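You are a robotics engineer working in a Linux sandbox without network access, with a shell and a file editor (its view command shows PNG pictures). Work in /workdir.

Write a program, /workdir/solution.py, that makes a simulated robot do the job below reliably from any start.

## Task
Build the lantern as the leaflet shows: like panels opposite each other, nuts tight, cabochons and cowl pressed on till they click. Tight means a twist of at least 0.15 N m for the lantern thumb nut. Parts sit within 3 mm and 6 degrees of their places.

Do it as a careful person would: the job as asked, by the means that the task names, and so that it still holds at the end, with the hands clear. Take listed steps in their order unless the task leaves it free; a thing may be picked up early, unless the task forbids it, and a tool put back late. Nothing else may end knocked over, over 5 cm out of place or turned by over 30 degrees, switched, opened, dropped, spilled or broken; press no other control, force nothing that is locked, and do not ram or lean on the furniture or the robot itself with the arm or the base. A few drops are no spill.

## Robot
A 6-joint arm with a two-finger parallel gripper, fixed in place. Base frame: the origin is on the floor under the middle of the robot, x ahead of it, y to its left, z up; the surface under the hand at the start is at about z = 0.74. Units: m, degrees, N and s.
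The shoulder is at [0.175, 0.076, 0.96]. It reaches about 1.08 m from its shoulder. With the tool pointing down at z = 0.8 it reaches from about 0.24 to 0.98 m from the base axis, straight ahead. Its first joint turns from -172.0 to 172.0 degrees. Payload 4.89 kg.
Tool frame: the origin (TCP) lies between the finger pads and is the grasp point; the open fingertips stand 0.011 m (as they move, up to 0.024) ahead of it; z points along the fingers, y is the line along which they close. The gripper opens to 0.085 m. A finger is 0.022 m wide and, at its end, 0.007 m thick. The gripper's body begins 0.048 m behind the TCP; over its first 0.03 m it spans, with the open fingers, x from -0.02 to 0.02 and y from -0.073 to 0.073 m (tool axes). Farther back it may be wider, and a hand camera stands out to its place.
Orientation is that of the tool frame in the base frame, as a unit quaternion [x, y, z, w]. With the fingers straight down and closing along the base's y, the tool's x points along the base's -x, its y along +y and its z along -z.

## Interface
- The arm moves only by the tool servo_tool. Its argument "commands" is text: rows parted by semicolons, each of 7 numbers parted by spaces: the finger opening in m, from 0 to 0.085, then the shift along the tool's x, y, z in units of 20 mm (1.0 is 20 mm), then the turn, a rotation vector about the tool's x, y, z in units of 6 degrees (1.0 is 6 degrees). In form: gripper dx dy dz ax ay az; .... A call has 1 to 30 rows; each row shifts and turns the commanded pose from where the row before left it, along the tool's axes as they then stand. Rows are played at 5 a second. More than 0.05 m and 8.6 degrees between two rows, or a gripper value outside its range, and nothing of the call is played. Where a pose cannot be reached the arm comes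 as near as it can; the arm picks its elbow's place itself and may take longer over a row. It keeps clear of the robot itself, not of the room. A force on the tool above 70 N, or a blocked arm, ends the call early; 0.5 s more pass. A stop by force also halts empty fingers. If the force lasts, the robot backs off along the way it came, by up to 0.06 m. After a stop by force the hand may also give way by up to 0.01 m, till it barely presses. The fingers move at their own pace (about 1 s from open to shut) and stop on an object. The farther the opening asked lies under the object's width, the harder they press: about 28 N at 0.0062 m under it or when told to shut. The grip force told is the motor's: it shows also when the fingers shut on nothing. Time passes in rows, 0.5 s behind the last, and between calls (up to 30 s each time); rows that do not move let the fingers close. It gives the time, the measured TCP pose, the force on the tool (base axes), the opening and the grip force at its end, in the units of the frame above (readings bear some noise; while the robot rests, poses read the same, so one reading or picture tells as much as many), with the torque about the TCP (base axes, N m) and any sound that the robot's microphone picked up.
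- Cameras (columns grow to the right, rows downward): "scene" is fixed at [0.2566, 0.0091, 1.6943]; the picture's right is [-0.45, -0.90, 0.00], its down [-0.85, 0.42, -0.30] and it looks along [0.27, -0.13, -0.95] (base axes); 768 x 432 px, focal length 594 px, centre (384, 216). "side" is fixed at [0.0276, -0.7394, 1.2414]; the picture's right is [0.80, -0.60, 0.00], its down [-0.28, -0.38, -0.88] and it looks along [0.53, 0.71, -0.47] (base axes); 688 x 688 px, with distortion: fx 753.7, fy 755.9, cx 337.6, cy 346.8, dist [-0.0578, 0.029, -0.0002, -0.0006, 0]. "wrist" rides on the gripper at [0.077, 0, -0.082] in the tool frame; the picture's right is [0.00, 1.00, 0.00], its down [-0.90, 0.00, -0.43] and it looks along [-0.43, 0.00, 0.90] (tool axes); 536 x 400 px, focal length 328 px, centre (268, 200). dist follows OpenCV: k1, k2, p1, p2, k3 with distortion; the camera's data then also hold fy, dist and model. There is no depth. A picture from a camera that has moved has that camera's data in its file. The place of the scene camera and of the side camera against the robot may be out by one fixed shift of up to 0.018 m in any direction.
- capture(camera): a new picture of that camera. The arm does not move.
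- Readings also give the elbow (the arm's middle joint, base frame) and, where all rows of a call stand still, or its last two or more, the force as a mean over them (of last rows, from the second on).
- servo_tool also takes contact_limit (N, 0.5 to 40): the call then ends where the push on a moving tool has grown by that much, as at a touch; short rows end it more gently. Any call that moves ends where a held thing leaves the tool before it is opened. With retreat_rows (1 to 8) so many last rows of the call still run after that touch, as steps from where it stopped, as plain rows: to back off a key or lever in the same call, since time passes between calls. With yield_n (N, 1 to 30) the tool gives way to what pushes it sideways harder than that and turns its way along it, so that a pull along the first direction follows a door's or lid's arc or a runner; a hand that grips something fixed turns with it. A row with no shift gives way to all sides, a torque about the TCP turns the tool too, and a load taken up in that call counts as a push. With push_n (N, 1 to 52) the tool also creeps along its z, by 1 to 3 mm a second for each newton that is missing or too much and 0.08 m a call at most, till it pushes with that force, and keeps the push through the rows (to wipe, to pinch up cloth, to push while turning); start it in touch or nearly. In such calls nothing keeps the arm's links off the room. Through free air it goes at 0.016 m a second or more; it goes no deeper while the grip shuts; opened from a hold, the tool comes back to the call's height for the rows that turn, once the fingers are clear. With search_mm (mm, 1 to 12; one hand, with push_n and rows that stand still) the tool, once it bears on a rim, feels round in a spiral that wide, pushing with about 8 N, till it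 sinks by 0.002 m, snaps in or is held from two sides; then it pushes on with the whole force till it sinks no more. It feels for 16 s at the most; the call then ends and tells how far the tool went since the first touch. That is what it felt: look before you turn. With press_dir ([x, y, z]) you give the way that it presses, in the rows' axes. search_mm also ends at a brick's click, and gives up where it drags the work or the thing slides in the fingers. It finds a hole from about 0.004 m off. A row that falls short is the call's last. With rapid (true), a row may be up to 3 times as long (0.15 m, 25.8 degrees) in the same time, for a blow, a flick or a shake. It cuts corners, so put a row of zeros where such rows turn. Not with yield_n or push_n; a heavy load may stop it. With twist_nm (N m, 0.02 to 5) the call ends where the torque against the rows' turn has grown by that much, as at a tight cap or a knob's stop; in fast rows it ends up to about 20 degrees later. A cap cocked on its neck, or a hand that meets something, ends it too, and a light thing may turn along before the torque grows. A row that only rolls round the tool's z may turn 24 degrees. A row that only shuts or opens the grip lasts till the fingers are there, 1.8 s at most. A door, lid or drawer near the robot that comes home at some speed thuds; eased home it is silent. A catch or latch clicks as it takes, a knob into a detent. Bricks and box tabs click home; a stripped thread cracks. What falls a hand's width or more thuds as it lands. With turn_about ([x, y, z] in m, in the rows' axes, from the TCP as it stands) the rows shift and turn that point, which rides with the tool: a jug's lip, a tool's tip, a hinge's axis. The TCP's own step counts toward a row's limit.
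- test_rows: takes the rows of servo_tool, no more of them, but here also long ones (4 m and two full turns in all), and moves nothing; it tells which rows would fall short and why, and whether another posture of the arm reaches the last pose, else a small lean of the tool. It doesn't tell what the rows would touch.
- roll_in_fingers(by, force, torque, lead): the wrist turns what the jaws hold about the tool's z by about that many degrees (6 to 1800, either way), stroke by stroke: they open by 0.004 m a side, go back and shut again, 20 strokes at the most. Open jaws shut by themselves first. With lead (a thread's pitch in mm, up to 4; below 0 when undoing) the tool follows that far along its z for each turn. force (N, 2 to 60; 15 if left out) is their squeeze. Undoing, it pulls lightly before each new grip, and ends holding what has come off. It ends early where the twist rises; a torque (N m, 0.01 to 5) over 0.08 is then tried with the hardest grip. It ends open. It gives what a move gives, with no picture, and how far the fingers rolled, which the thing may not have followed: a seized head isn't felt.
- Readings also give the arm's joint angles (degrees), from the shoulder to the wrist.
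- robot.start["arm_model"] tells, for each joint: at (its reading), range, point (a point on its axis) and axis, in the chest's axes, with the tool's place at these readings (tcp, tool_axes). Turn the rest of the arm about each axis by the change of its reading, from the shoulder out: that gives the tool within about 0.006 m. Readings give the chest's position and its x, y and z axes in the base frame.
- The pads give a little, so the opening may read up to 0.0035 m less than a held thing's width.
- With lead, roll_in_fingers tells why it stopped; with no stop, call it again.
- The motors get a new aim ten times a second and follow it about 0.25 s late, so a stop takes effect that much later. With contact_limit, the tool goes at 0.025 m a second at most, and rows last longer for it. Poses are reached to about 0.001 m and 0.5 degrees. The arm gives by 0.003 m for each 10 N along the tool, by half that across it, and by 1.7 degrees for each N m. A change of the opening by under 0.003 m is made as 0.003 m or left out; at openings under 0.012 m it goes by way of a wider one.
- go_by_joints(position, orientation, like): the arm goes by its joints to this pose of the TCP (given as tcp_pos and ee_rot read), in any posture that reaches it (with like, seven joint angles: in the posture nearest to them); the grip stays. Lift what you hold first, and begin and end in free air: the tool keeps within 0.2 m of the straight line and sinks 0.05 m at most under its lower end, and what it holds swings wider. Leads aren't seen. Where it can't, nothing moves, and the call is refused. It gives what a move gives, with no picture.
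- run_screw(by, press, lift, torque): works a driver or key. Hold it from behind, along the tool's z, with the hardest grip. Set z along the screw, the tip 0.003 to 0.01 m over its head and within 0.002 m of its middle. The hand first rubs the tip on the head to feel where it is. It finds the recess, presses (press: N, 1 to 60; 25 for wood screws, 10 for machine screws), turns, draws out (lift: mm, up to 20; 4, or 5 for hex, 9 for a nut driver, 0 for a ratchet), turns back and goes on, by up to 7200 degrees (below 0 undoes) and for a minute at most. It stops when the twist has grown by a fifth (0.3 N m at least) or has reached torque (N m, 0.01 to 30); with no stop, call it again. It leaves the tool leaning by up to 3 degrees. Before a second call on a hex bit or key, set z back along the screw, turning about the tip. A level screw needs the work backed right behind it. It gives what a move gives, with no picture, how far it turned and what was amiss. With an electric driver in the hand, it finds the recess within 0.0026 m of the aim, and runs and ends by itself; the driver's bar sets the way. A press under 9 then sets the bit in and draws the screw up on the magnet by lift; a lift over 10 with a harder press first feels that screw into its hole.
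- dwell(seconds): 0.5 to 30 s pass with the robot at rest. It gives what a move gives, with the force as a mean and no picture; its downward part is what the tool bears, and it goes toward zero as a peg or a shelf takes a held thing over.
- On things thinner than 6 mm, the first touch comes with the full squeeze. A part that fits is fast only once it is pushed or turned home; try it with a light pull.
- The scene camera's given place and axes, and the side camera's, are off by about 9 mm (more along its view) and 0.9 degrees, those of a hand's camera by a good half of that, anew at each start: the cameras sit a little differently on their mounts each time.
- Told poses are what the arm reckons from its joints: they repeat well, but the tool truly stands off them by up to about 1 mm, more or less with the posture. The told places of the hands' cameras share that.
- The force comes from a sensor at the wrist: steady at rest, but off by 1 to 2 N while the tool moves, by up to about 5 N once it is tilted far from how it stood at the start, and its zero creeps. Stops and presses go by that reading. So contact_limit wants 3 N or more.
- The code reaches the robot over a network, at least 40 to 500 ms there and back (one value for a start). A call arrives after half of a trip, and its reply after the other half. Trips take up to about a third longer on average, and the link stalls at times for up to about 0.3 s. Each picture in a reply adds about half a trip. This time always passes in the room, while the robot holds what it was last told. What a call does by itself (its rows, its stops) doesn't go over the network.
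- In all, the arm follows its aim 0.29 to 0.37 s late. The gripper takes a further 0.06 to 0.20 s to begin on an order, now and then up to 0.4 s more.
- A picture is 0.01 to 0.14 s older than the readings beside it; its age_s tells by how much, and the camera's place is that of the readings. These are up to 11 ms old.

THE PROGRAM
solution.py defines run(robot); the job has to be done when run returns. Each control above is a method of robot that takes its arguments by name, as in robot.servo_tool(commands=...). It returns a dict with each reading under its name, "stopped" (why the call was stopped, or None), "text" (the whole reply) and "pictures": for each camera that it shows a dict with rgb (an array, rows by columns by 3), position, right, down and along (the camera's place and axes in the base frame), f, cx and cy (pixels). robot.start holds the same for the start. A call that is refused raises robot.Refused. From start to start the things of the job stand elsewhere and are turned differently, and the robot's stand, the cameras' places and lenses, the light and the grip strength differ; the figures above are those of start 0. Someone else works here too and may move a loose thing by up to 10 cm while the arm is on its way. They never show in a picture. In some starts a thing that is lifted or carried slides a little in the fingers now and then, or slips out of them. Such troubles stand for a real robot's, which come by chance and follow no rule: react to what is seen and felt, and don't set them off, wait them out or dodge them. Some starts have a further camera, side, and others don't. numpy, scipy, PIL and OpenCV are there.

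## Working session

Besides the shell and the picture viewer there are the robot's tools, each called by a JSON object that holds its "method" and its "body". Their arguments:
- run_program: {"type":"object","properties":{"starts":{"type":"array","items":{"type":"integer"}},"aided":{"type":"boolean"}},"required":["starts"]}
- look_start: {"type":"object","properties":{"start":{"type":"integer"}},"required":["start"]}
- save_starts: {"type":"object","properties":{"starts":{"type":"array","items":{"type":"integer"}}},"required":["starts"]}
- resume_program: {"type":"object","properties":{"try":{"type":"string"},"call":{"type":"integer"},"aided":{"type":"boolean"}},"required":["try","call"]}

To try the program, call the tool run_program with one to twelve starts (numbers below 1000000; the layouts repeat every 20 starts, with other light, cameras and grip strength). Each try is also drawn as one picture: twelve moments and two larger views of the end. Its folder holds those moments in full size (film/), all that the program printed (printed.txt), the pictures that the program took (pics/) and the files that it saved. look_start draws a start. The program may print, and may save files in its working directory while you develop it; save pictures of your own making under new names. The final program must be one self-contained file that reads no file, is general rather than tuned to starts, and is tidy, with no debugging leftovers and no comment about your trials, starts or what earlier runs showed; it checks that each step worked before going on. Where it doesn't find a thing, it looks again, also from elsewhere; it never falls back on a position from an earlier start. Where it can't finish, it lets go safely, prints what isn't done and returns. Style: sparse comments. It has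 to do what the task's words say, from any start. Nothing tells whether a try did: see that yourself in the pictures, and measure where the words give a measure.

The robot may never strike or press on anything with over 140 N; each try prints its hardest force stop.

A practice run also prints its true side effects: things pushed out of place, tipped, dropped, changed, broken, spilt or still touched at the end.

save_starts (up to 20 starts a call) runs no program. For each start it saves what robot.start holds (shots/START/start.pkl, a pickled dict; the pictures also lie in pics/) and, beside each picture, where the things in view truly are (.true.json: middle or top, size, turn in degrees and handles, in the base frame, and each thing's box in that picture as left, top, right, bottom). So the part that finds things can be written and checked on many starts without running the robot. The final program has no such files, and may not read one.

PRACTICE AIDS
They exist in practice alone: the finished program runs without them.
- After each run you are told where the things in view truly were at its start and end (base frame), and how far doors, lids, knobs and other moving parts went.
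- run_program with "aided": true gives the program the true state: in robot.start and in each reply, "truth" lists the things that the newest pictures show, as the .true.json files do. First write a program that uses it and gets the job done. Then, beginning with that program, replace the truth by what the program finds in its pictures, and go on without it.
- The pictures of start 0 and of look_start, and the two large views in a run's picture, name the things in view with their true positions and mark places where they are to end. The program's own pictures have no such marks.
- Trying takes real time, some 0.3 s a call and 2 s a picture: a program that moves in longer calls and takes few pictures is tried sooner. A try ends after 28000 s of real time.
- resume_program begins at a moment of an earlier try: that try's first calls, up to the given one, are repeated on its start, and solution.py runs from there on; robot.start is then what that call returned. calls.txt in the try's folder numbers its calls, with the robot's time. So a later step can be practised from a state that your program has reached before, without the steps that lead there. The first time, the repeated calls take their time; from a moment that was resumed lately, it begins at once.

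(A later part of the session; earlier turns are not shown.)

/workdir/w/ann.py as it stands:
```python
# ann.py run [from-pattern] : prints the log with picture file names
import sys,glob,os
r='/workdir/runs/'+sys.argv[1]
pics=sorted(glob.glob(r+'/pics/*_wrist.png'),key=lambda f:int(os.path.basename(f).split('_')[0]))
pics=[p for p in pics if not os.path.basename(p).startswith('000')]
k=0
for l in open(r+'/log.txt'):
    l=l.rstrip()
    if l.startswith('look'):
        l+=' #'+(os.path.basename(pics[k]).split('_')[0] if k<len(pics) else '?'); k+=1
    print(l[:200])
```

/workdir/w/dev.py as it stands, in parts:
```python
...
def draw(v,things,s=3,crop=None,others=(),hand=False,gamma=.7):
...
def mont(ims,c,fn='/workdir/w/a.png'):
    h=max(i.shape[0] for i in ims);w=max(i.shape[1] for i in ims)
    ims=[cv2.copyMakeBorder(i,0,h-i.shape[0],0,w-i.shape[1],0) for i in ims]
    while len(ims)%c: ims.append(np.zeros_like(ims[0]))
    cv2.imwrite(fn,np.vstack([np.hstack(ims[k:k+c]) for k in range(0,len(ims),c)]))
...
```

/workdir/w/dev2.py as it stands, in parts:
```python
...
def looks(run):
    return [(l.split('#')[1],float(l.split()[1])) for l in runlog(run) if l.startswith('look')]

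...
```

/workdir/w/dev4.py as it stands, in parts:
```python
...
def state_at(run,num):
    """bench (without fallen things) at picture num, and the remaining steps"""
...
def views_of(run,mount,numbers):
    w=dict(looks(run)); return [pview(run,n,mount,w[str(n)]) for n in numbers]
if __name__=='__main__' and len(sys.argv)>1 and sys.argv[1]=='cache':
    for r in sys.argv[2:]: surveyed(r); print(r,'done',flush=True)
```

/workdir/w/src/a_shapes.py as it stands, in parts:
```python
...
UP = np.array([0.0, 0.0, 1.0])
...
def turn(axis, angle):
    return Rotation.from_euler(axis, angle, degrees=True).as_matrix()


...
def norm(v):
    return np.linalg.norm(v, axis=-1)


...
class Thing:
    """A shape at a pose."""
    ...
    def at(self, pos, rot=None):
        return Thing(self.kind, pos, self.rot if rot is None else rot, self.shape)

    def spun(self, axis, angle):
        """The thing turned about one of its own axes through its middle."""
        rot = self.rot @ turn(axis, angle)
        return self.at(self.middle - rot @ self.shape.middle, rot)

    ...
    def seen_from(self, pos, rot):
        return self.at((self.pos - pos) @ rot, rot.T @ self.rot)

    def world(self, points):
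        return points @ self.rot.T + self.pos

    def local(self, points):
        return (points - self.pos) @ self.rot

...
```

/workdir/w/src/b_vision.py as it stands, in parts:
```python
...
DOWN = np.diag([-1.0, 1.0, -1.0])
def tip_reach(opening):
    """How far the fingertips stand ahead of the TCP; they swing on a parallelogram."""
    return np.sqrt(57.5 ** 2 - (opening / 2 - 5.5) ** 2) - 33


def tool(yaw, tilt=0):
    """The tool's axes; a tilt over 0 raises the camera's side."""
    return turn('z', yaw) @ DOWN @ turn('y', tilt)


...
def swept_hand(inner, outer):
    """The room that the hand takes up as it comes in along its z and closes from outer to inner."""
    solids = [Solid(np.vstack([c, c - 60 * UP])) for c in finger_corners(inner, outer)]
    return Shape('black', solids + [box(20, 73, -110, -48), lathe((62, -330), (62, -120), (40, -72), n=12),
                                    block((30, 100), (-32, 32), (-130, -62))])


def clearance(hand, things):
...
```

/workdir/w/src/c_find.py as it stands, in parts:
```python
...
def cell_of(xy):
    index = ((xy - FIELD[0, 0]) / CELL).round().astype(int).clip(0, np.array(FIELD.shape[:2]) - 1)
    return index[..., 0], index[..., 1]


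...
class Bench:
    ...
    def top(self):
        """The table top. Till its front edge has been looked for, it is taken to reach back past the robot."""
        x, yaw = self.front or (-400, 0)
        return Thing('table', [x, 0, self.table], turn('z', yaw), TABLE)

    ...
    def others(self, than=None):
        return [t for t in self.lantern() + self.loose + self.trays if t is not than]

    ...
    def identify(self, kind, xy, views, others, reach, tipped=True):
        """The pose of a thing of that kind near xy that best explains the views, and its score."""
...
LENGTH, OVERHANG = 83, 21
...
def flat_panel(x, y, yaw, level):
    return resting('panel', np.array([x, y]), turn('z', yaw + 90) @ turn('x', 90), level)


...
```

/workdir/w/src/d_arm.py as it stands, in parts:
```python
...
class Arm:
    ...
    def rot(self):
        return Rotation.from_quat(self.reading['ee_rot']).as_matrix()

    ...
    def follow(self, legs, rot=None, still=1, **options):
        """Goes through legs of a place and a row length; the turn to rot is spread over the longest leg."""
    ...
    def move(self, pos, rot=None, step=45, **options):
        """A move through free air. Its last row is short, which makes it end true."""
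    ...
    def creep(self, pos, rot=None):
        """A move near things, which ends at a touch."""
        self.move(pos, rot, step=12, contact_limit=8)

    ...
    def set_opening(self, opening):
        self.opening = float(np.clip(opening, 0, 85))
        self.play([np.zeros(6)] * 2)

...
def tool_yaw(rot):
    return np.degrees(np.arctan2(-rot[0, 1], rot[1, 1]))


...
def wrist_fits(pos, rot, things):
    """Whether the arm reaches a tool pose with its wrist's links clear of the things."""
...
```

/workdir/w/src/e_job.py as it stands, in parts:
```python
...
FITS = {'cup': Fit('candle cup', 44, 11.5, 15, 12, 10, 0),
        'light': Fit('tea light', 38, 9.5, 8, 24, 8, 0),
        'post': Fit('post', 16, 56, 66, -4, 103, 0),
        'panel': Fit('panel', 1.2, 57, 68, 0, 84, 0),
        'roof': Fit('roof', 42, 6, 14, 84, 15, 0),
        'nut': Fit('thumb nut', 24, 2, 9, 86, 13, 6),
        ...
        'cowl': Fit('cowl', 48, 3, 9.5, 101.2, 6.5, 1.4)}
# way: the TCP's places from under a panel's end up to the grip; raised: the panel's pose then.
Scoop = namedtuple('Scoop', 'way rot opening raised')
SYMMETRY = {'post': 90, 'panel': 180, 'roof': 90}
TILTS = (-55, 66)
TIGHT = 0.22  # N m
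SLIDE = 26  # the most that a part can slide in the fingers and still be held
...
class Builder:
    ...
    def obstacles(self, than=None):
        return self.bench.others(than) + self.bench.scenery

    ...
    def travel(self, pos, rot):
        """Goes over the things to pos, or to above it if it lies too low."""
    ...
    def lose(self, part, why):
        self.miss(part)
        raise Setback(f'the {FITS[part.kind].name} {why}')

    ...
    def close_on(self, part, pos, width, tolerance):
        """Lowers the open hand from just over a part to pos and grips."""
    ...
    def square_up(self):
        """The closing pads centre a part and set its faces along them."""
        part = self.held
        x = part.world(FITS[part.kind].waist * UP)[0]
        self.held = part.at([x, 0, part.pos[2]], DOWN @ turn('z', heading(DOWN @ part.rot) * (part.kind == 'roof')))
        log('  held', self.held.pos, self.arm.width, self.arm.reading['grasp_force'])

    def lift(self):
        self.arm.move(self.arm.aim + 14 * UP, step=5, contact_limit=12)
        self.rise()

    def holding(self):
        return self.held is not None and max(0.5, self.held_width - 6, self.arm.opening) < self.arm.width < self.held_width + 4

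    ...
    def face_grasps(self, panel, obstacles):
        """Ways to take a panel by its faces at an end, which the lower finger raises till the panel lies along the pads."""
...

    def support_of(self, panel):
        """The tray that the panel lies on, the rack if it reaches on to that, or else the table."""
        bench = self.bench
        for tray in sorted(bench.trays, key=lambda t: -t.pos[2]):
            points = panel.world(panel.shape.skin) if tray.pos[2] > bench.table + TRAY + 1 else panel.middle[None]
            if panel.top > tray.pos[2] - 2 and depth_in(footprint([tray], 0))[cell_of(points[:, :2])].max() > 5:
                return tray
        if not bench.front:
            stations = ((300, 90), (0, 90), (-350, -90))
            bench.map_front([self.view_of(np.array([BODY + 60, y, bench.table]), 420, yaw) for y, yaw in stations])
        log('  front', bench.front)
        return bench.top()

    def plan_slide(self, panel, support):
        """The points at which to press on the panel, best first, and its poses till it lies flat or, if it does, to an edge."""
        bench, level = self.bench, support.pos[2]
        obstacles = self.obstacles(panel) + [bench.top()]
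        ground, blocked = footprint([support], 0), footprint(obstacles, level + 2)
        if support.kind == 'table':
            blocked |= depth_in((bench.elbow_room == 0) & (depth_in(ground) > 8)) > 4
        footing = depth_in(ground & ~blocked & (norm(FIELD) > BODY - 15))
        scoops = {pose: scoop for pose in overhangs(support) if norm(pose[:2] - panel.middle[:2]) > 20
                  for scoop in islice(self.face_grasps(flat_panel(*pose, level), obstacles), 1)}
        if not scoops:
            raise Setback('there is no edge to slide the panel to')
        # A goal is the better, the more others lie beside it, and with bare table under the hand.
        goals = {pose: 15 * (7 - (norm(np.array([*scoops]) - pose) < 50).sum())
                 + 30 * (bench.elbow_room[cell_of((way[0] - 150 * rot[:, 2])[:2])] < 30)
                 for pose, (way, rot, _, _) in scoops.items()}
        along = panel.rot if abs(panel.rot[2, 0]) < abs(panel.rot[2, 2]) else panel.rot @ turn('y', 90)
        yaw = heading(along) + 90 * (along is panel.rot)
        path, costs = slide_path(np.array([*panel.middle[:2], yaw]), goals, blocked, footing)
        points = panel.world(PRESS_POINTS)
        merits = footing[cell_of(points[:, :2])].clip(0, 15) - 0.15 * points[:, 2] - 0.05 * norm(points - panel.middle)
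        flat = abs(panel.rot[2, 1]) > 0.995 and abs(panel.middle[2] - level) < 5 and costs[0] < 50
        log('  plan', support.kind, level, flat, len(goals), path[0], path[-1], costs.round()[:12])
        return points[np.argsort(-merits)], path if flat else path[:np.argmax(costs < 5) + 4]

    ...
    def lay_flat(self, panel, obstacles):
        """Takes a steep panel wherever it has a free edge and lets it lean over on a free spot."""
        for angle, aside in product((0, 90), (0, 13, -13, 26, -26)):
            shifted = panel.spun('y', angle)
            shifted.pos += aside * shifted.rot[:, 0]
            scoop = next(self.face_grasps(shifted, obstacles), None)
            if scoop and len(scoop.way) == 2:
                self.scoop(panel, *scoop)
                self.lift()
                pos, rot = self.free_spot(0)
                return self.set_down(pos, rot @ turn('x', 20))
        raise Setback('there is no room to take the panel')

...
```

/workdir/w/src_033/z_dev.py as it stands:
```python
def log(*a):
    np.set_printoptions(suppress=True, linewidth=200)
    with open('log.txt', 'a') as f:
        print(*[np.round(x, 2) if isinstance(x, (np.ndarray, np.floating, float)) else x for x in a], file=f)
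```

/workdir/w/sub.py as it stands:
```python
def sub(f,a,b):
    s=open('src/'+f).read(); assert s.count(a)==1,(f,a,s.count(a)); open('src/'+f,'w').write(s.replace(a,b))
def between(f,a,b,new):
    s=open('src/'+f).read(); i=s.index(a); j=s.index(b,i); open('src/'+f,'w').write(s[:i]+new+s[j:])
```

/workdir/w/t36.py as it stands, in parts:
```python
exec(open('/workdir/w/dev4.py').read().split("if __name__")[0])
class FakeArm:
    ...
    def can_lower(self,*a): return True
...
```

```bash
cd /workdir/w; cat > lg.sh <<'E'
#!/bin/bash
# lg.sh RUN FROM-PATTERN N [skip]
python /workdir/w/ann.py $1 | sed -n "/$2/,\$p" | awk '/^look/{if(!n++)printf "%s ", $3; next} {n=0; print substr($0,1,135)}' | grep -v '^   *[0-9]' | grep -vE '^(#[0-9]+ )? *(lantern|over \[|at grasp|front|held|turning|in place|hold |way up|heard)' | tail -n +${4:-1} | head -$3
E
chmod +x lg.sh; ./lg.sh 034_start1 DROP 52; echo; ./lg.sh 034_start6 DROP 30
```

```text
DROP [527.8 -32.4 965.2] 323.4 0.0
SETBACK dropped on purpose 323.4 [527.8 -32.4 965.2] 0.0
#213   found panel [510.71  88.19 744.26] 0 0.46 True
  found panel [514.99  87.77 740.28] 2 0.51 True
#220   close look [510.41  84.28 792.86] 10.01 [0.17 0.02 0.98] 0.54
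  scoop [510.02  91.92 836.17] 2 85.28 14 10.01
  scooped None 1.3 [-1.1  0.6  0.1] [-0.12  0.18  0.23]
  lowered 1.7 [-0.18 -0.25] [0.3 0.2 0.3] stopped in row 5: the force on the tool changed by
== panel 430.9
#253   confirm panel [499.55 -29.35 744.47] [0.53 0.31 0.26] 2.7 -5.1 0.65
DROP [ 545.2 -208.1  964.5] 453.6 0.0
SETBACK dropped on purpose 453.6 [ 545.2 -208.1  964.5] 0.0
#268   found panel [ 456.27 -174.56  743.29] 80 0.92 True
#275   confirm panel [579.17  78.1  744.57] [0.82 0.3  0.35] 2.6 -5.1 0.65
SETBACK stopped in row 4: the held thing left the tool; the commanded pose is now the measured one 505.1 [563.7 -50.5 964.7] 0.0
#288   found panel [596.42  57.64 751.4 ] 11 0.52 True
#295   close look [ 494.8  -187.88  750.06] 80.04 [-0.01  0.98  0.17] 0.91
  plan table 740.2 False 54 [ 494.8  -187.88  160.84] [ 362.5 -332.   180. ] [162.   0.   0.   0.   0.   0.   0.   0.   0.   0.   0.   
  slide 5 5 44 (array([ 494.79747189, -187.87688016,  762.28105385]), array([-15.,   0.]))
  pushed 6 {} [-32.15 -16.09  -9.7 ] [-0.3 -0.1 -0.2]
#392   close look [ 489.45 -183.65  741.63] 89.8 [-0. -1.  0.] 0.83
  plan table 740.2 False 54 [ 489.45 -183.65  -23.21] [ 362.5 -332.     0. ] [53.  0.  0.  0.  0.  0.  0.  0.  0.  0.  0.  0.]
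  slide 5 5 44 (array([ 489.4457731 , -183.654492  ,  762.28105385]), array([-0.,  0.]))
  pushed 6 {} [-31.18 -32.22  -0.31] [0.9 1.3 5.3]
#482   close look [ 458.61 -213.89  742.04] 89.99 [ 0.01 -1.    0.  ] 0.86
  plan table 740.2 True 54 [ 458.61 -213.89  -23.09] [ 362.5 -332.    -0. ] [0. 0. 0. 0. 0. 0. 0. 0. 0. 0. 0. 0.]
  slide 17 17 44 (array([ 458.61491823, -213.89340453,  762.28105385]), array([-15.,   0.]))
  pushed 6 {} [ -95.79 -118.61   -0.31] [-0.5  0.6  6.7]
#573   close look [ 362.64 -331.32  741.81] 89.73 [-0. -1.  0.] 0.83
  scoop [ 331.71 -330.96  754.06] 11 -90.59 36 44.73
  scooped None 0.0 [ 2.2  1.6 -0.6] [ 0.27 -0.24 -0.48]
SETBACK the panel did not come between the fingers 770.0 [ 321.9 -331.   823.4] 36.0
#592   found panel [ 346.05 -329.58  740.75] 89 0.86 True
#599   close look [ 387.03 -330.88  741.91] 89.72 [-0.01  1.    0.  ] 0.87
  plan table 740.2 True 53 [ 387.03 -330.88   -1.19] [ 362.5 -364.     0. ] [47.  0.  0.  0.  0.  0.]
  slide 6 6 44 (array([ 387.03396363, -330.87847933,  762.28105385]), array([-0.,  0.]))
  pushed 6 {} [-24.32 -32.77   0.  ] [0.7 1.7 6.5]
#688   close look [ 363.24 -362.67  741.73] 89.98 [ 0. -1.  0.] 0.81
  scoop [ 332.26 -362.39  753.85] 11 -90.68 36 44.98
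  scooped None 1.6 [ 2.   1.4 -0.2] [0.42 0.31 1.08]
  stood [-0.04  0.17 19.99] [-0.3  0.1 -0.5] 1.3
  lowered 1.6 [ 0.24 -0.46] [-0.6  0.1 -0.5] stopped in row 6: the force on the tool changed by
== panel 940.9
#720   close look [580.76  56.95 799.92] 5.8 [-0.    0.1   0.99] 0.44
#727   confirm panel [576.7   52.71 758.53] [ 0.13 -4.25 -0.1 ] 5.8 -1.0 0.28
SETBACK the panel is not where it was 984.1 [522.7  78.  891.4] 30.4
#733   found panel [586.32  65.41 744.31] 2 0.38 True
  found panel [591.42  99.33 787.49] 74 0.47 True
#740   found panel [582.81  62.01 744.29] 3 0.41 True
  found panel [ 656.65 -365.14  750.89] 90 0.54 True
#755   close look [ 658.46 -422.41  755.83] 89.99 [-0. -1.  0.] 0.74
  plan tray 754.2 True 13 [ 658.46 -422.41   92.09] [ 452.11 -420.91    2.04] [0. 0. 0. 0. 0. 0. 0. 0. 0. 0. 0. 0.]

DROP [531.8  54.3 980.5] 396.9 0.0
#245   found panel [532.04  55.37 744.88] 0 0.75 True
#251   close look [531.99  55.26 786.48] 0.54 [-0.    0.01  1.  ] 0.68
#257   confirm panel [532.08  54.77 745.65] [ 0.48 -0.5   0.67] 0.1 -3.5 0.68
  lowered 0.9 [0.15 0.18] [0.4 0.3 1.4] stopped in row 5: the force on the tool changed by
== panel 449.9
#279   confirm panel [609.01 163.58 745.52] [-0.35 -0.72  0.69] 2.6 -3.6 0.64
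DROP [ 679.2 -160.   965.2] 472.0 0.0
SETBACK dropped on purpose 472.0 [ 679.2 -160.   965.2] 0.0
#294   found panel [ 709.67 -284.01  750.94] 84 0.49 True
#301   close look [ 688.56 -330.2   751.38] 88.93 [-0.15 -0.99  0.02] 0.59
  plan tray 754.82 False 18 [ 688.56 -330.2   179.66] [ 500.64 -335.62  180.01] [0. 0. 0. 0. 0. 0. 0. 0. 0. 0. 0. 0.]
  slide 4 4 44 (array([ 688.56390806, -330.19858765,  776.90354475]), array([-0.,  0.]))
  pushed 6 {} [-23.78  -7.57  -5.91] [1.7 2.9 2.4]
#341   close look [ 653.19 -331.54  752.99] 89.44 [0.09 1.   0.01] 0.69
  plan tray 754.82 True 18 [ 653.19 -331.54    0.39] [ 500.64 -335.62    0.01] [0. 0. 0. 0. 0. 0. 0. 0. 0. 0. 0. 0.]
  slide 21 21 44 (array([ 653.18599114, -331.5407803 ,  776.90354475]), array([-0.,  0.]))
SETBACK stopped in row 10: the force on the tool changed by as much as was asked; the commanded pose now lies on the row's line, as far
#381   close look [ 653.17 -331.61  751.57] 89.94 [-0.13 -0.99  0.  ] 0.69
  plan tray 754.82 False 18 [ 653.17 -331.61    0.5 ] [ 500.64 -335.62    0.01] [0. 0. 0. 0. 0. 0. 0. 0. 0. 0. 0. 0.]
  slide 4 4 44 (array([ 653.17314174, -331.60869187,  776.90354475]), array([-0.,  0.]))
SETBACK stopped in row 10: the force on the tool changed by as much as was asked; the commanded pose now lies on the row's line, as far
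#420   close look [ 653.06 -331.61  751.22] 89.8 [-0.14 -0.99  0.  ] 0.69
  plan tray 754.82 False 18 [ 653.06 -331.61    0.53] [ 500.64 -335.62    0.01] [0. 0. 0. 0. 0. 0. 0. 0. 0. 0. 0. 0.]
  slide 4 4 44 (array([ 653.06330005, -331.60506297,  776.90354475]), array([-0.,  0.]))
SETBACK stopped in row 10: the force on the tool changed by as much as was asked; the commanded pose now lies on the row's line, as far
#459   close look [ 653.41 -331.62  751.56] 89.82 [-0.13 -0.99  0.  ] 0.7
  plan tray 754.82 False 18 [ 653.41 -331.62    0.48] [ 500.64 -335.62    0.01] [0. 0. 0. 0. 0. 0. 0. 0. 0. 0. 0. 0.]
  slide 4 4 44 (array([ 653.41374688, -331.62359474,  776.90354475]), array([-0.,  0.]))
SETBACK stopped in row 10: the force on the tool changed by as much as was asked; the commanded pose now lies on the row's line, as far
```

```bash
cd /workdir/w; ./lg.sh 034_start4 DROP 44 | cut -c1-125; echo; ./lg.sh 034_start5 DROP 50 | cut -c1-125
```

```text
DROP [428.1 214.4 948.2] 332.4 0.0
SETBACK dropped on purpose 332.4 [428.1 214.4 948.2] 0.0
#204   found panel [428.46 215.18 743.89] 4 0.7 True
#210   close look [430.9  215.07 785.51] 3.99 [-0.    0.07  1.  ] 0.64
#217   confirm panel [428.1  214.86 744.15] [ 0.08 -0.19  0.03] 3.8 -1.1 0.7
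  lowered 7.8 [0.5 0.3] [0.4 0.4 0.5] stopped in row 30: the force on the tool changed b
== panel 387.4
#238   confirm panel [425.9  101.41 743.93] [ 0.44 -0.41  0.13] 2.4 -1.2 0.65
DROP [442.1 -46.4 965. ] 409.3 0.0
SETBACK dropped on purpose 409.3 [442.1 -46.4 965. ] 0.0
#253   found panel [603.14 -34.92 741.52] 89 0.85 True
#261   confirm panel [498.19 213.94 743.82] [ 0.35 -0.37  0.01] 2.4 -1.2 0.61
  lowered -0.3 [0.34 0.01] [-0.3  0.5  5.2]
== panel 487.7
#282   close look [565.85 -18.14 742.06] 89.95 [0.02 1.   0.  ] 0.86
  plan table 739.93 True 37 [565.85 -18.14 154.9 ] [264.5 388.  180. ] [  3.   0.   0.   0.   0.   2.  57. 143. 222. 293. 345
  slide 14 84 44 (array([569.62805781, -11.59454607, 764.44460852]), array([-120.,  -20.]))
  pushed 6 {'press_dir': [0.34361542581075366, -0.0017762109728542673, 0.9391087712397711]} [-80.45  24.18  -0.61] [3.1 0.4 5
#424   close look [540.25 -11.56 741.59] 89.87 [-0.03  1.    0.  ] 0.86
  plan table 739.93 False 37 [540.25 -11.56 141.18] [264.5 388.  360. ] [131. 163. 242. 302. 355. 419. 473. 495. 490. 499. 48
  slide 9 25 44 (array([544.02976422,  -5.02251131, 764.44460852]), array([-120.,  -20.]))
  pushed 6 {'press_dir': [0.34227069012922695, -0.0012640794230348682, 0.9396005410714051]} [-67.74  16.93  -1.3 ] [3.1 0.7 4
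#557   close look [539.86 -11.8  741.83] 89.69 [0.01 1.   0.01] 0.86
  plan table 739.93 False 37 [539.86 -11.8  141.22] [264.5 388.  180. ] [130. 164. 241. 303. 356. 419. 473. 495. 490. 499. 48
  slide 9 25 44 (array([543.63694893,  -5.26084247, 764.44460852]), array([-120.,  -20.]))
  pushed 6 {'press_dir': [0.3430719831091872, -0.0007716724524854567, 0.9393087984934185]} [-67.37  17.5   -1.42] [2.6 0.9 4.
#690   close look [539.72 -11.84 741.83] 89.7 [0.02 1.   0.01] 0.86
  plan table 739.93 False 37 [539.72 -11.84 140.93] [264.5 388.  360. ] [130. 163. 244. 304. 355. 419. 472. 497. 493. 501. 48
  slide 9 25 44 (array([543.49749419,  -5.2995332 , 764.44460852]), array([-120.,  -20.]))
  pushed 6 {'press_dir': [0.3430309720506461, 0.0012758569490698018, 0.939323226798438]} [-67.58  17.28  -1.31] [3.  1.3 4.7]
#823   close look [539.44 -11.88 741.87] 89.55 [0.02 1.   0.01] 0.86
  plan table 739.93 False 37 [539.44 -11.88 140.82] [264.5 388.  360. ] [130. 163. 243. 304. 356. 418. 470. 497. 493. 501. 48
  slide 9 25 44 (array([543.21144647,  -5.33883992, 764.44460852]), array([-120.,  -20.]))
  pushed 6 {'press_dir': [0.3416601988438973, 0.002174359574529362, 0.9398210365204578]} [-68.18  16.69  -1.5 ] [1.4 0.7 5.1]
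#956   close look [539.57 -11.94 741.49] 89.65 [0.01 1.   0.01] 0.85
  plan table 739.93 False 37 [539.57 -11.94 140.68] [264.5 356.  180. ] [129. 162. 242. 303. 356. 418. 470. 493. 489. 497. 48
  slide 9 25 44 (array([543.35071462,  -5.39594604, 764.44460852]), array([-120.,  -20.]))
  pushed 6 {'press_dir': [0.3408589346703529, 0.0016815236335710538, 0.9401129501999534]} [-67.7   18.25  -1.51] [2.7 1.7 4.1
#1088   close look [539.05 -12.04 742.14] 89.51 [0.01 1.   0.01] 0.86
  plan table 739.93 False 37 [539.05 -12.04 140.49] [264.5 388.  360. ] [129. 162. 243. 302. 354. 420. 472. 491. 488. 495. 48
  slide 9 25 44 (array([542.82945745,  -5.49939163, 764.44460852]), array([-120.,  -20.]))
  pushed 6 {'press_dir': [0.3425641506730415, 0.0008573535570222844, 0.9394940487403477]} [-67.97  17.19  -1.1 ] [1.2 1.5 4.9
#1220   close look [539.01 -11.88 741.65] 89.78 [0.01 1.   0.  ] 0.86
  plan table 739.93 False 37 [539.01 -11.88 140.21] [264.5 388.  180. ] [126. 161. 240. 303. 355. 420. 472. 495. 492. 499. 48

DROP [526.3  57.8 964.6] 296.1 0.0
SETBACK dropped on purpose 296.1 [526.3  57.8 964.6] 0.0
#182   found panel [527.18  57.54 744.6 ] 5 0.71 True
#189   close look [524.    57.52 786.31] 5.04 [ 0.   -0.09  1.  ] 0.61
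#196   confirm panel [527.74  57.44 744.97] [ 0.1  -0.08  0.  ] 5.1 0.3 0.57
  lowered 2.8 [-0.2  -0.03] [-0.4  0.2  0.5] stopped in row 6: the force on the tool changed by
== panel 367.5
#219   confirm panel [457.3  171.52 744.73] [ 1.42 -0.23 -0.08] 2.4 -0.1 0.61
DROP [456.6 171.5 965.9] 387.4 0.0
SETBACK dropped on purpose 387.4 [456.6 171.5 965.9] 0.0
#233   found panel [457.15 172.69 745.18] 5 0.73 True
#239   close look [453.72 172.56 786.2 ] 5.01 [ 0.   -0.09  1.  ] 0.63
#245   confirm panel [457.64 171.78 744.86] [ 0.3  -0.79 -0.  ] 5.1 0.0 0.61
  lowered 0.2 [ 0.55 -0.49] [-0.8 -0.2  0.8] stopped in row 7: the force on the tool changed by
== panel 444.4
#267   confirm panel [457.14  57.66 744.7 ] [ 0.4  -0.59  0.17] 2.6 0.0 0.54
DROP [457.1  57.3 964.9] 463.6 0.0
SETBACK dropped on purpose 463.6 [457.1  57.3 964.9] 0.0
#281   found panel [464.97  60.34 759.86] 90 0.85 True
#288   confirm panel [527.16 171.59 744.69] [ 1.09 -0.3   0.05] 2.6 0.0 0.59
  lowered 0.4 [ 0.37 -0.07] [-1.2 -0.3 -0.2] stopped in row 7: the force on the tool changed by
== panel 532.8
#309   close look [423.48  58.55 759.98] 89.8 [-0.  1.  0.] 0.87
  plan tray 758.71 False 10 [423.48  58.55   2.6 ] [511.25 209.44  90.03] [56.  0.  0.  0.  0.  0.  0.  0.  0.  0.  0.  0.]
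  slide 5 5 16 (array([437.46216454,  59.18079603, 783.15633583]), array([-0.,  0.]))
  pushed 6 {} [ 7.4  32.78 -0.11] [-0.9 -3.2  6.4]
#344   close look [430.87  89.3  759.92] 89.97 [0. 1. 0.] 0.85
  plan tray 758.71 True 10 [430.87  89.3    9.6 ] [511.25 209.44  90.03] [8. 0. 0. 0. 0. 0. 0. 0. 0. 0. 0. 0.]
  slide 17 17 16 (array([433.04010373,  76.47730875, 783.15633583]), array([-45.,   0.]))
  pushed 6 {} [ 91.65 132.48  -0.21] [-1.4 -1.6  5.8]
#380   close look [511.25 207.08 760.06] 89.8 [-0.01  1.    0.  ] 0.84
  scoop [512.1  248.12 776.07] 11 -1.86 27 44.8
  scooped None 0.0 [ 2.   0.6 -1.9] [ 0.33 -0.18  0.03]
SETBACK the panel did not come between the fingers 689.1 [512.  254.3 849.3] 26.7
#401   found panel [512.05 240.18 759.94] 90 0.83 True
#408   close look [510.63 199.48 752.11] 78.98 [-0.    0.98  0.19] 0.84
  plan tray 758.71 False 7 [510.63 199.48 268.26] [543.25 209.46 270.03] [0. 0. 0. 0. 0. 0.]
  slide 4 4 44 (array([510.62501423, 199.48234531, 780.79246678]), array([-0.,  0.]))
  pushed 6 {} [23.92  8.19 -0.1 ] [-2.7 -1.6  6.4]
#440   close look [530.19 205.74 759.9 ] 89.88 [-0.01 -1.    0.  ] 0.85
  plan tray 758.71 True 6 [530.19 205.74 -91.58] [559.25 209.47 -89.97] [0. 0. 0. 0. 0. 0.]
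  slide 6 6 44 (array([530.18916635, 205.73777466, 780.79246678]), array([-0.,  0.]))
  pushed 6 {} [29.61  3.01 -0.5 ] [ 0.3 -2.1  5.3]
#471   close look [559.28 207.98 759.89] 89.65 [0.01 1.   0.01] 0.82
  scoop [558.97 249.18 775.51] 11 -0.58 27 45.35
  scooped None 0.0 [ 1.6  0.7 -2.5] [ 0.43  0.39 -0.46]
SETBACK the panel did not come between the fingers 874.4 [557.8 256.5 848.3] 26.7
#492   found panel [559.46 159.03 745.98] 80 0.84 True
#499   close look [558.94 200.69 749.13] 74.85 [-0.    0.97  0.26] 0.84
  plan tray 758.71 False 4 [558.94 200.69 -89.77] [591.25 209.48 -89.97] [0. 0. 0. 0. 0. 0.]
```

```bash
cd /workdir/w; sed -n '378,402p' ../runs/034_start5/calls.txt | tr '\n' ';'; echo; cat e4.py; sed -n '/def face_grasps/,/def regrip/p' src/e_job.py
```

```text
378 749.7 s test_rows;379 749.9 s test_rows;380 750.1 s test_rows;381 750.3 s test_rows;382 750.5 s test_rows;383 750.8 s test_rows;384 751.0 s test_rows;385 751.2 s test_rows;386 755.1 s test_rows;387 757.9 s servo_tool;388 763.0 s servo_tool;389 765.6 s servo_tool;390 767.3 s servo_tool;391 768.7 s servo_tool;392 770.3 s servo_tool;393 772.2 s servo_tool;394 774.8 s servo_tool;395 775.0 s capture;396 777.7 s servo_tool;397 777.9 s capture;398 781.0 s servo_tool;399 781.1 s capture;400 800.2 s test_rows;401 800.4 s test_rows;402 800.6 s test_rows;
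def test(*poses):
    p, r, rows = arm.pos, arm.rot, []
    for pos, rot in poses:
        rows.append(np.r_[(np.array(pos) - p) @ r / 20, Rotation.from_matrix(r.T @ rot).as_rotvec(degrees=True) / 6]); p, r = np.array(pos, float), rot
    return robot.test_rows(commands=';'.join('0.04 ' + ' '.join(f'{x:.4f}' for x in row) for row in rows))['text']
arm.move([500, 0, 950], tool(0))
log(test(([150, 0, 900], tool(0))))
log(test(([245, 300, 921], tool(0, -25)), ([245, -40, 921], tool(0, -25))))
for yaw in (0, 90, -90, 150):
    log('yaw', yaw)
    for x in (340, 320, 300, 280, 260, 240):
        log(x, ''.join('.' if 'every' in test(([500, y, 765], tool(yaw)), ([x, y, 765], tool(yaw))) else '#' for y in range(-400, 401, 50)))
for yaw in (-90, 90):
    log('scoop', yaw)
    rot = tool(yaw) @ turn('x', yaw / 2)
    for x in (430, 380, 330, 280, 230, 200):
        log(x, ''.join('.' if 'every' in test(([500, y, 850], tool(yaw)), ([500, y, 850], rot), ([x, y, 755], rot)) else '#' for y in range(-400, 401, 50)))
    def face_grasps(self, panel, obstacles):
        """Ways to take a panel by its faces at an end, which the lower finger raises till the panel lies along the pads."""
        ends = [p.spun('z', 180 * (p.rot[2, 1] < 0)) for p in (panel, panel.spun('x', 180))]
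        for rise, depth, end in product((0, 15, 30, 45), (22, 13, 10), ends):
            stages = [end.at(end.pos, end.rot @ turn('x', -a)) for a in range(0, rise + 1, 5)]
            raised, opening = stages[-1], round(14 + depth * np.tan(np.radians(rise)))
            grips = [stage.world(LENGTH * UP) + (tip_reach(opening) - depth) * raised.rot[:, 2] for stage in stages]
            way = [grip + (opening / 2 - 2) * (rise > 0) * raised.rot[:, 1] for grip in grips] + grips[-1:]
            if raised.tilt > 50 or any(norm(way[0] - at) < 20 for at, _ in self.snags):
                continue
            for rot in sorted((raised.rot @ turn('z', a) @ DOWN for a in (0, 180)), key=lambda r: abs(tool_yaw(r))):
                poses = [(way[0], rot), (way[-1], rot)]
                poses += [(raised.pos + (FITS['panel'].tips + tip_reach(0)) * UP, tool(tool_yaw(rot)))] * (rise > 0)
                hands = [Thing('hand', *pose, swept_hand(opening, opening)) for pose in poses]
                if (all(wrist_fits(*pose, obstacles) and clearance(hand, obstacles) > 0.5 for pose, hand in zip(poses, hands))
                        and self.arm.can_lower(way[0] - 40 * rot[:, 2], rot, *poses)):
                    yield Scoop(way, rot, opening, raised)

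    def scoop(self, panel, way, rot, opening, raised):
        arm = self.arm
        arm.opening = opening
        log('  scoop', way[0], len(way), tool_yaw(rot), opening, raised.tilt)
        self.travel(way[0] - 32 * rot[:, 2], rot)
        arm.creep(way[0] - 32 * rot[:, 2], rot)
        blocked = arm.follow([(way[0], 3)], contact_limit=5) or arm.follow([(pos, 10) for pos in way[:-1]])
        if not blocked:
            arm.opening = 0
            arm.follow([(way[-1], 5)], still=4)
        log('  scooped', blocked, arm.width, arm.force, arm.pos - way[-1])
        if not 0.5 < arm.width < 3:
            self.snags.append((way[0], rot))
            arm.set_opening(opening)
            arm.move(arm.aim - 32 * rot[:, 2], step=8)
            self.lose(panel, 'did not come between the fingers')
        self.bench.loose.remove(panel)
        self.held, self.held_width, self.taken_at = raised.seen_from(way[-1], rot), arm.width, (way[-1], rot)
        self.square_up()
        if len(way) > 2:
            self.regrip(Thing('panel', raised.pos, turn('z', tool_yaw(rot))))

    def regrip(self, panel):
```

```bash
cd /workdir/w; export OMP_NUM_THREADS=1; cat > t37.py <<'E'
exec(open('/workdir/w/dev4.py').read().split("if __name__")[0])
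run='034_start5'; mount,b,steps=state_at(run,380); L=[int(n) for n,w in looks(run)]
ims=[]
for first,xy in ((380,(511,207)),(408,(510,199))):
    ns=L[L.index(first):][:3]; vs=views_of(run,mount,ns)
    t,g=b.identify('panel',np.array(xy,float),vs,b.others(),14); print(t.middle,t.tilt,g,t.rot[2])
    ims+=[draw(v,[t],2,(t.middle,125),b.others()) for v in vs]
mont(ims,3)
E
python t37.py; grep -n "68[0-9]\.\|67[0-9]\.\|66[0-9]\." ../runs/034_start5/calls.txt | tr '\n' ';'
```

```text
[511.25 207.06 760.04] 89.76433610283402 0.8388143340963737 [-0.01  1.    0.  ]
[510.68 199.54 751.72] 78.3474709375198 0.845816157890069 [0.   0.98 0.2 ]
343:343 664.8 s test_rows;344:344 666.2 s servo_tool;345:345 669.1 s servo_tool;346:346 671.3 s servo_tool;347:347 677.3 s servo_tool;348:348 680.5 s servo_tool;349:349 683.4 s servo_tool;350:350 685.6 s servo_tool;351:351 687.2 s servo_tool;352:352 689.1 s servo_tool;
```

View /workdir/w/a.png

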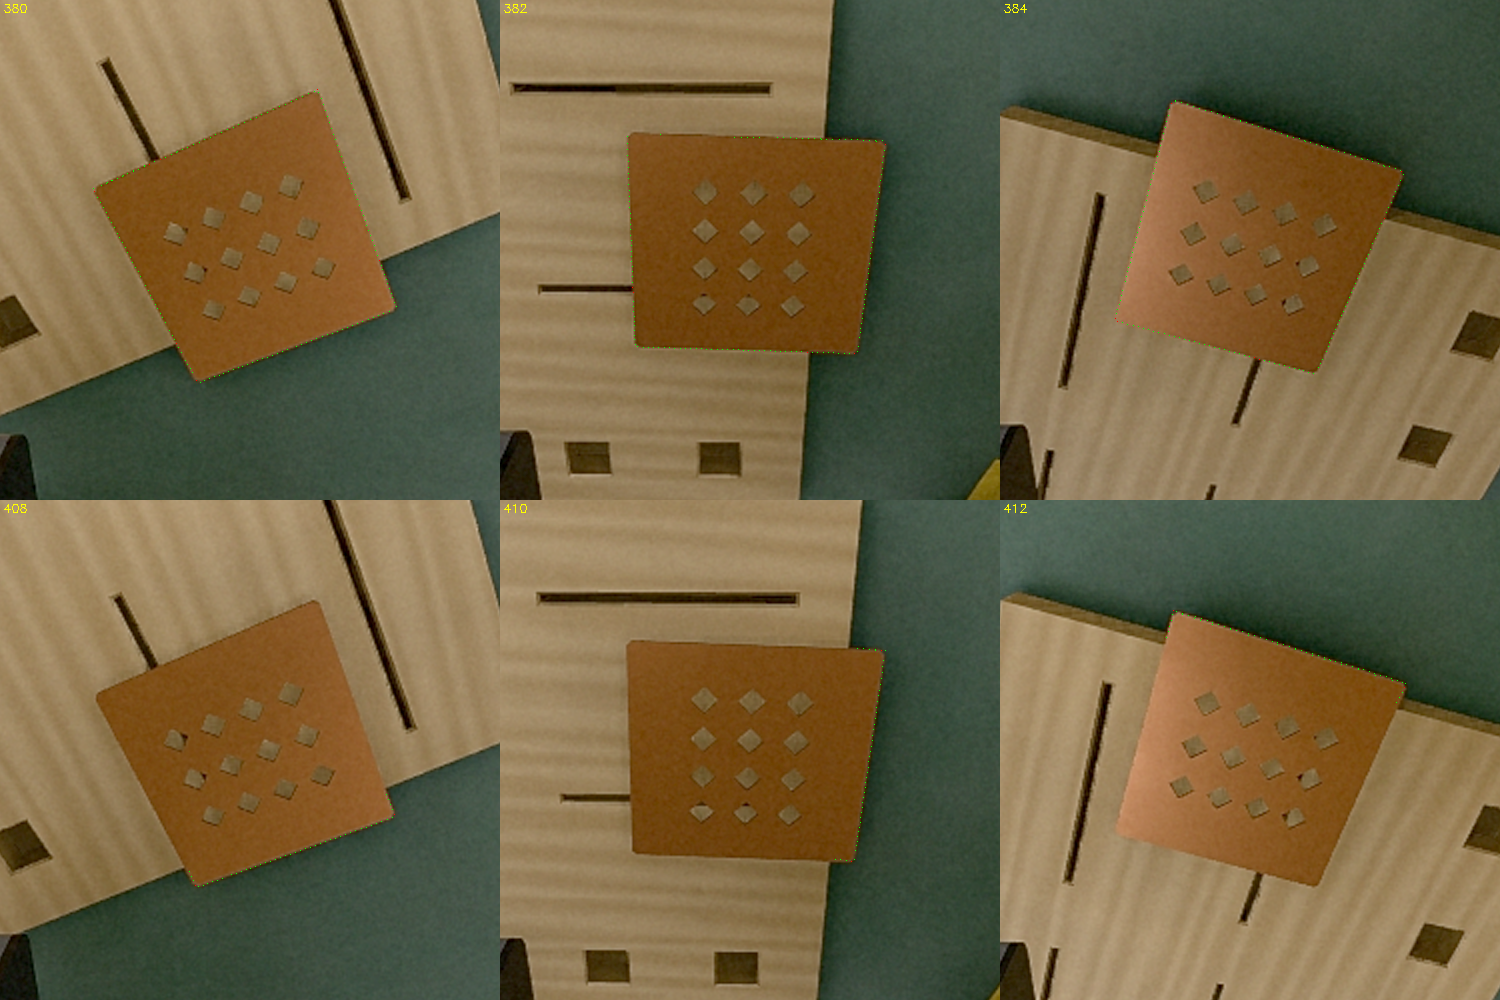

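```bash
cd /workdir/w; export OMP_NUM_THREADS=1; python - <<'E'
from sub import *
sub('e_job.py','(opening / 2 - 2) * (rise > 0)','(opening / 2 - MARGIN) * (rise > 0)')
sub('e_job.py','TIGHT = 0.22','MARGIN = 2\nTIGHT = 0.22')
E
cat > e5.py <<'E'
def truth(tag):
    r = robot.capture(camera='wrist'); r2 = robot.capture(camera='scene')
    ts = [t for q in (r, r2) for t in q['truth'] if 'panel' in t['name'] and t['centre'][1] > 0.1]
    log(tag, arm.pos, arm.force, arm.width, *[(1000 * np.array(t['centre']), 1000 * np.array(t['foot_top_z'])) for t in ts[:1]])
truth('before')
panel = flat_panel(511.25, 207.08, 89.9, 759.4); b.loose.append(panel)
globals()['MARGIN'] = 2
way, rot, opening, raised = next(B.face_grasps(panel, B.obstacles(panel) + [b.top()]))
log(way[0], opening, raised.world(83 * UP))
arm.opening = opening
B.travel(way[0] - 32 * rot[:, 2], rot)
arm.creep(way[0] - 32 * rot[:, 2], rot); truth('start')
for d in (20, 16, 13, 10, 7, 3, 0):
    arm.move(way[0] - d * rot[:, 2], step=2); truth(f'd{d}')
for i, p in enumerate(way[1:-1]):
    arm.move(p)
    if i % 2 == 0: truth(f'arc{i}')
E
python mkx.py 034_start5 9 e5.py; ./build.sh x_res.py
```

```text
1937 solution.py
```

{"method": "resume_program", "body": {"try": "034_start5", "call": 343, "aided": true}}

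```text
start 5: the program ran to its end; ended at 707 s after 49 calls; force stops 0; side effects: none; picture: runs/035_start5/film.png
truly, at the start (base frame, m): lantern base middle [0.525, -0.104, 0.796], turned -74.0 degrees; grooved post middle [0.606, 0.196, 0.788], turned -90.0 degrees; grooved post middle [0.606, 0.142, 0.788], turned -90.0 degrees; grooved post middle [0.606, 0.088, 0.788], turned -90.0 degrees; grooved post middle [0.606, 0.034, 0.788], turned -90.0 degrees; brass lantern panel middle [0.456, 0.172, 0.785], turned -90.0 degrees; brass lantern panel middle [0.526, 0.058, 0.785], turned -90.0 degrees; copper lantern panel middle [0.456, 0.058, 0.785], turned -90.0 degrees; copper lantern panel middle [0.526, 0.172, 0.785], turned -90.0 degrees; candle cup middle [0.542, -0.438, 0.754], turned -90.0 degrees; tea light middle [0.62, -0.438, 0.762], turned -90.0 degrees; lantern roof middle [0.588, -0.312, 0.765], turned -90.0 degrees; lantern thumb nut middle [0.478, -0.264, 0.761], turned -90.0 degrees; resin cabochon middle [0.412, -0.315, 0.762], turned -90.0 degrees; lantern thumb nut middle [0.497, -0.362, 0.761], turned 1.0 degrees; resin cabochon middle [0.412, -0.362, 0.762], turned -90.0 degrees
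truly, at the end (base frame, m): lantern base middle [0.525, -0.104, 0.796], turned -74.0 degrees; grooved post middle [0.581, -0.135, 0.794], turned -73.0 degrees; grooved post middle [0.494, -0.16, 0.794], turned -74.0 degrees; grooved post middle [0.47, -0.074, 0.794], turned -74.0 degrees; grooved post middle [0.556, -0.049, 0.794], turned -74.0 degrees; brass lantern panel middle [0.482, -0.117, 0.795], turned -74.0 degrees; brass lantern panel middle [0.568, -0.092, 0.795], turned -74.0 degrees; copper lantern panel middle [0.512, 0.2, 0.759], turned 0.0 degrees; copper lantern panel middle [0.513, -0.062, 0.795], turned -164.0 degrees; candle cup middle [0.525, -0.104, 0.776], turned -88.0 degrees; tea light middle [0.526, -0.105, 0.786], turned -88.0 degrees; lantern roof middle [0.588, -0.312, 0.765], turned -90.0 degrees; lantern thumb nut middle [0.478, -0.264, 0.761], turned -90.0 degrees; resin cabochon middle [0.412, -0.315, 0.762], turned -90.0 degrees; lantern thumb nut middle [0.497, -0.362, 0.761], turned 1.0 degrees; resin cabochon middle [0.412, -0.362, 0.762], turned -90.0 degrees
```

```bash
cd /workdir; cat $(ls -d runs/* | tail -1)/log.txt | sed 's/array//g' | cut -c1-200
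```

```text
before [509.  217.4 892.3] [-0.2 -0.8 -0.1] 85.3 (([512., 207., 759.]), ([758., 759.]))
[511.32 248.18 775.87] 27 [511.28 224.27 818.69]
start [511.  270.4 798.9] [ 2.2  0.6 -1.7] 27.3 (([512., 207., 759.]), ([758., 759.]))
d20 [511.3 262.5 789.9] [ 1.5  1.  -2.1] 27.3 (([512., 207., 759.]), ([758., 759.]))
d16 [511.6 259.9 787.8] [ 2.4  0.8 -2.3] 27.3 (([512., 207., 759.]), ([758., 759.]))
d13 [511.1 257.  784.6] [ 2.1  0.8 -2.3] 27.3 (([512., 207., 759.]), ([758., 759.]))
d10 [511.2 254.9 782.9] [ 1.8  1.  -1.9] 27.3 (([512., 207., 759.]), ([758., 759.]))
d7 [511.2 253.1 781.1] [ 1.8  0.9 -1.9] 27.3 (([512., 207., 759.]), ([758., 759.]))
d3 [511.5 250.  778. ] [ 1.7  1.  -2.2] 27.3 (([512., 207., 759.]), ([758., 759.]))
d0 [511.8 248.2 776.1] [ 2.   1.2 -2.5] 27.3 (([512., 207., 759.]), ([758., 759.]))
arc0 [510.6 248.1 783.6] [ 1.9  0.8 -2.5] 27.3 (([512., 201., 759.]), ([758., 759.]))
arc2 [511.  245.7 796.9] [ 1.7  0.9 -2.7] 27.3 (([512., 200., 759.]), ([758., 759.]))
arc4 [511.6 240.2 810.7] [ 1.8  0.6 -2.4] 27.3 (([512., 200., 759.]), ([758., 759.]))
arc6 [511.2 232.9 823.3] [ 1.7  1.4 -2.3] 27.3 (([512., 200., 759.]), ([758., 759.]))
arc8 [511.6 224.4 834.5] [ 1.6  1.1 -2.6] 27.3 (([512., 200., 759.]), ([758., 759.]))
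```

```bash
cd /workdir/w; export OMP_NUM_THREADS=1; python - <<'E'
from sub import *
sub('e_job.py','MARGIN = 2\n','')
sub('e_job.py','''# way: the TCP's places from under a panel's end up to the grip; raised: the panel's pose then.
Scoop = namedtuple('Scoop', 'way rot opening raised')''','''# rise: how far the closing fingers raise a fallen panel; raised: its pose then.
Scoop = namedtuple('Scoop', 'pos rot opening rise raised')''')
between('e_job.py','''    def face_grasps(self''','''    def support_of(self''','''    def face_grasps(self, panel, obstacles):
        """Ways to take a panel by its faces at an end. The lower finger raises it as it closes."""
        ends = [p.spun('z', 180 * (p.rot[2, 1] < 0)) for p in (panel, panel.spun('x', 180))]
        for rise, depth, end in product((0, 9, 18, 27), (22, 14, 10, 7), ends):
            raised = end.at(end.pos, end.rot @ turn('x', -rise))
            _, below, length = raised.local(end.world(LENGTH * UP))
            opening = max(14, round(2 * abs(below) + 9))
            pos = raised.world((length - depth + tip_reach(opening)) * UP)
            if raised.tilt > 66 or any(norm(pos - at) < 20 for at, _ in self.snags):
                continue
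            for rot in sorted((raised.rot @ turn('z', a) @ DOWN for a in (0, 180)), key=lambda r: abs(tool_yaw(r))):
                hands = [Thing('hand', pos, rot, swept_hand(w, w)) for w in (opening, 2)]
                if rise:
                    hands.append(Thing('hand', raised.pos + (FITS['panel'].tips + tip_reach(0)) * UP, tool(tool_yaw(rot)),
                                       swept_hand(2, 14)))
                if (all(wrist_fits(hand.pos, hand.rot, obstacles) and clearance(hand, obstacles) > 0.5 for hand in hands)
                        and self.arm.can_lower(pos - 40 * rot[:, 2], rot, *[(hand.pos, hand.rot) for hand in hands[1:]])):
                    yield Scoop(pos, rot, opening, rise, raised)

    def scoop(self, panel, pos, rot, opening, rise, raised):
        arm, back = self.arm, pos - 32 * rot[:, 2]
        arm.opening = opening
        log('  scoop', pos, rise, tool_yaw(rot), opening, raised.tilt)
        self.travel(back, rot)
        arm.creep(back, rot)
        blocked = arm.follow([(pos, 3)], contact_limit=5)
        if not blocked:
            arm.set_opening(0)
        log('  scooped', blocked, arm.width, arm.force, arm.pos - pos)
        if not 0.5 < arm.width < 3:
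            self.snags.append((pos, rot))
            arm.set_opening(opening)
            arm.move(back, step=8)
            self.lose(panel, 'did not come between the fingers')
        self.bench.loose.remove(panel)
        self.held, self.held_width, self.taken_at = raised.seen_from(pos, rot), arm.width, (pos, rot)
        self.square_up()
        if rise:
            self.regrip(Thing('panel', raised.pos, turn('z', tool_yaw(rot))))

    def regrip(self, panel):
        """A raised panel has shifted in the fingers, so it is stood on its foot and taken again."""
        arm, fit, rot = self.arm, FITS['panel'], panel.rot @ DOWN
        pos = panel.pos + (fit.tips + tip_reach(fit.width)) * UP
        arm.move(arm.aim + 32 * UP, step=6)
        arm.move(pos + (LENGTH - fit.tips + 8) * UP, rot)
        arm.follow([(pos, 1.5)], contact_limit=3)
        log('  stood', arm.pos - pos, arm.force, arm.width)
        if not self.holding():
            self.lose(panel, 'left the fingers')
        arm.set_opening(13)
        self.held = None
        self.close_on(panel, pos, fit.width, 1.3)
        self.square_up()

''')
sub('e_job.py','''                 + 30 * (bench.elbow_room[cell_of((way[0] - 150 * rot[:, 2])[:2])] < 30)
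                 for pose, (way, rot, _, _) in scoops.items()}''','''                 + 30 * (bench.elbow_room[cell_of((scoop.pos - 150 * scoop.rot[:, 2])[:2])] < 30)
                 for pose, scoop in scoops.items()}''')
sub('e_job.py','''            if scoop and len(scoop.way) == 2:''','''            if scoop and not scoop.rise:''')
E
cat > e5.py <<'E'
def truth(tag):
    r = robot.capture(camera='wrist'); r2 = robot.capture(camera='scene')
    ts = [t for q in (r, r2) for t in q['truth'] if 'panel' in t['name'] and t['centre'][1] > 0.1]
    log(tag, arm.pos, arm.force, arm.width, *[(1000 * np.array(t['centre']), 1000 * np.array(t['foot_top_z'])) for t in ts[:1]])
truth('before')
panel = flat_panel(511.25, 207.08, 89.9, 759.4); b.loose.append(panel)
s = next(B.face_grasps(panel, B.obstacles(panel) + [b.top()]))
regrip = B.regrip
def my(p):
    truth('closed'); regrip(p); truth('regripped')
B.regrip = my
B.scoop(panel, *s)
B.lift(); truth('lifted')
E
python mkx.py 034_start5 9 e5.py; ./build.sh x_res.py
```

```text
1932 solution.py
```

{"method": "resume_program", "body": {"try": "034_start5", "call": 343, "aided": true}}

```text
start 5: the program ran to its end; ended at 704 s after 23 calls; force stops 0; side effects: tl panel3 is still touched; picture: runs/036_start5/film.png
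truly, at the start (base frame, m): lantern base middle [0.525, -0.104, 0.796], turned -74.0 degrees; grooved post middle [0.606, 0.196, 0.788], turned -90.0 degrees; grooved post middle [0.606, 0.142, 0.788], turned -90.0 degrees; grooved post middle [0.606, 0.088, 0.788], turned -90.0 degrees; grooved post middle [0.606, 0.034, 0.788], turned -90.0 degrees; brass lantern panel middle [0.456, 0.172, 0.785], turned -90.0 degrees; brass lantern panel middle [0.526, 0.058, 0.785], turned -90.0 degrees; copper lantern panel middle [0.456, 0.058, 0.785], turned -90.0 degrees; copper lantern panel middle [0.526, 0.172, 0.785], turned -90.0 degrees; candle cup middle [0.542, -0.438, 0.754], turned -90.0 degrees; tea light middle [0.62, -0.438, 0.762], turned -90.0 degrees; lantern roof middle [0.588, -0.312, 0.765], turned -90.0 degrees; lantern thumb nut middle [0.478, -0.264, 0.761], turned -90.0 degrees; resin cabochon middle [0.412, -0.315, 0.762], turned -90.0 degrees; lantern thumb nut middle [0.497, -0.362, 0.761], turned 1.0 degrees; resin cabochon middle [0.412, -0.362, 0.762], turned -90.0 degrees
truly, at the end (base frame, m): lantern base middle [0.525, -0.104, 0.796], turned -74.0 degrees; grooved post middle [0.581, -0.135, 0.794], turned -73.0 degrees; grooved post middle [0.494, -0.16, 0.794], turned -74.0 degrees; grooved post middle [0.47, -0.074, 0.794], turned -74.0 degrees; grooved post middle [0.556, -0.049, 0.794], turned -74.0 degrees; brass lantern panel middle [0.482, -0.117, 0.795], turned -74.0 degrees; brass lantern panel middle [0.568, -0.092, 0.795], turned -74.0 degrees; copper lantern panel middle [0.512, 0.166, 0.923], turned 0.0 degrees; copper lantern panel middle [0.513, -0.062, 0.795], turned -164.0 degrees; candle cup middle [0.525,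 -0.104, 0.776], turned -88.0 degrees; tea light middle [0.526, -0.105, 0.786], turned -88.0 degrees; lantern roof middle [0.588, -0.312, 0.765], turned -90.0 degrees; lantern thumb nut middle [0.478, -0.264, 0.761], turned -90.0 degrees; resin cabochon middle [0.412, -0.315, 0.762], turned -90.0 degrees; lantern thumb nut middle [0.497, -0.362, 0.761], turned 1.0 degrees; resin cabochon middle [0.412, -0.362, 0.762], turned -90.0 degrees
```

```bash
cd /workdir; cat $(ls -d runs/* | tail -1)/log.txt | sed 's/array//g' | cut -c1-200
```

```text
before [509.  217.4 892.3] [-0.2 -0.8 -0.1] 85.3 (([512., 207., 759.]), ([758., 759.]))
  scoop [511.29 229.18 792.41] 27 -0.1 84 63.0
  scooped None 2.4 [ 1.8  0.4 -0.6] [0.51 0.32 0.09]
  held [-0.    0.   71.38] 2.4 18.5
closed [511.8 229.5 792.5] [ 1.8  0.4 -0.6] 2.4 (([512., 183., 773.]), ([758., 788.]))
  stood [-0.28  0.52  8.31] [-0.1 -1.1  0.4] 1.1
  at grasp [0.02 0.42 0.01] [-0.23 -0.11] 13.0
  held [ 0.05  0.   81.3 ] 1.1 17.7
regripped [511.2 166.  841.3] [-1.  -0.4  0.5] 1.1 (([512., 166., 799.]), ([758., 841.]))
lifted [510.8 166.2 965.1] [-0.2 -0.4 -1.3] 1.1 (([512., 166., 923.]), ([882., 965.]))
```

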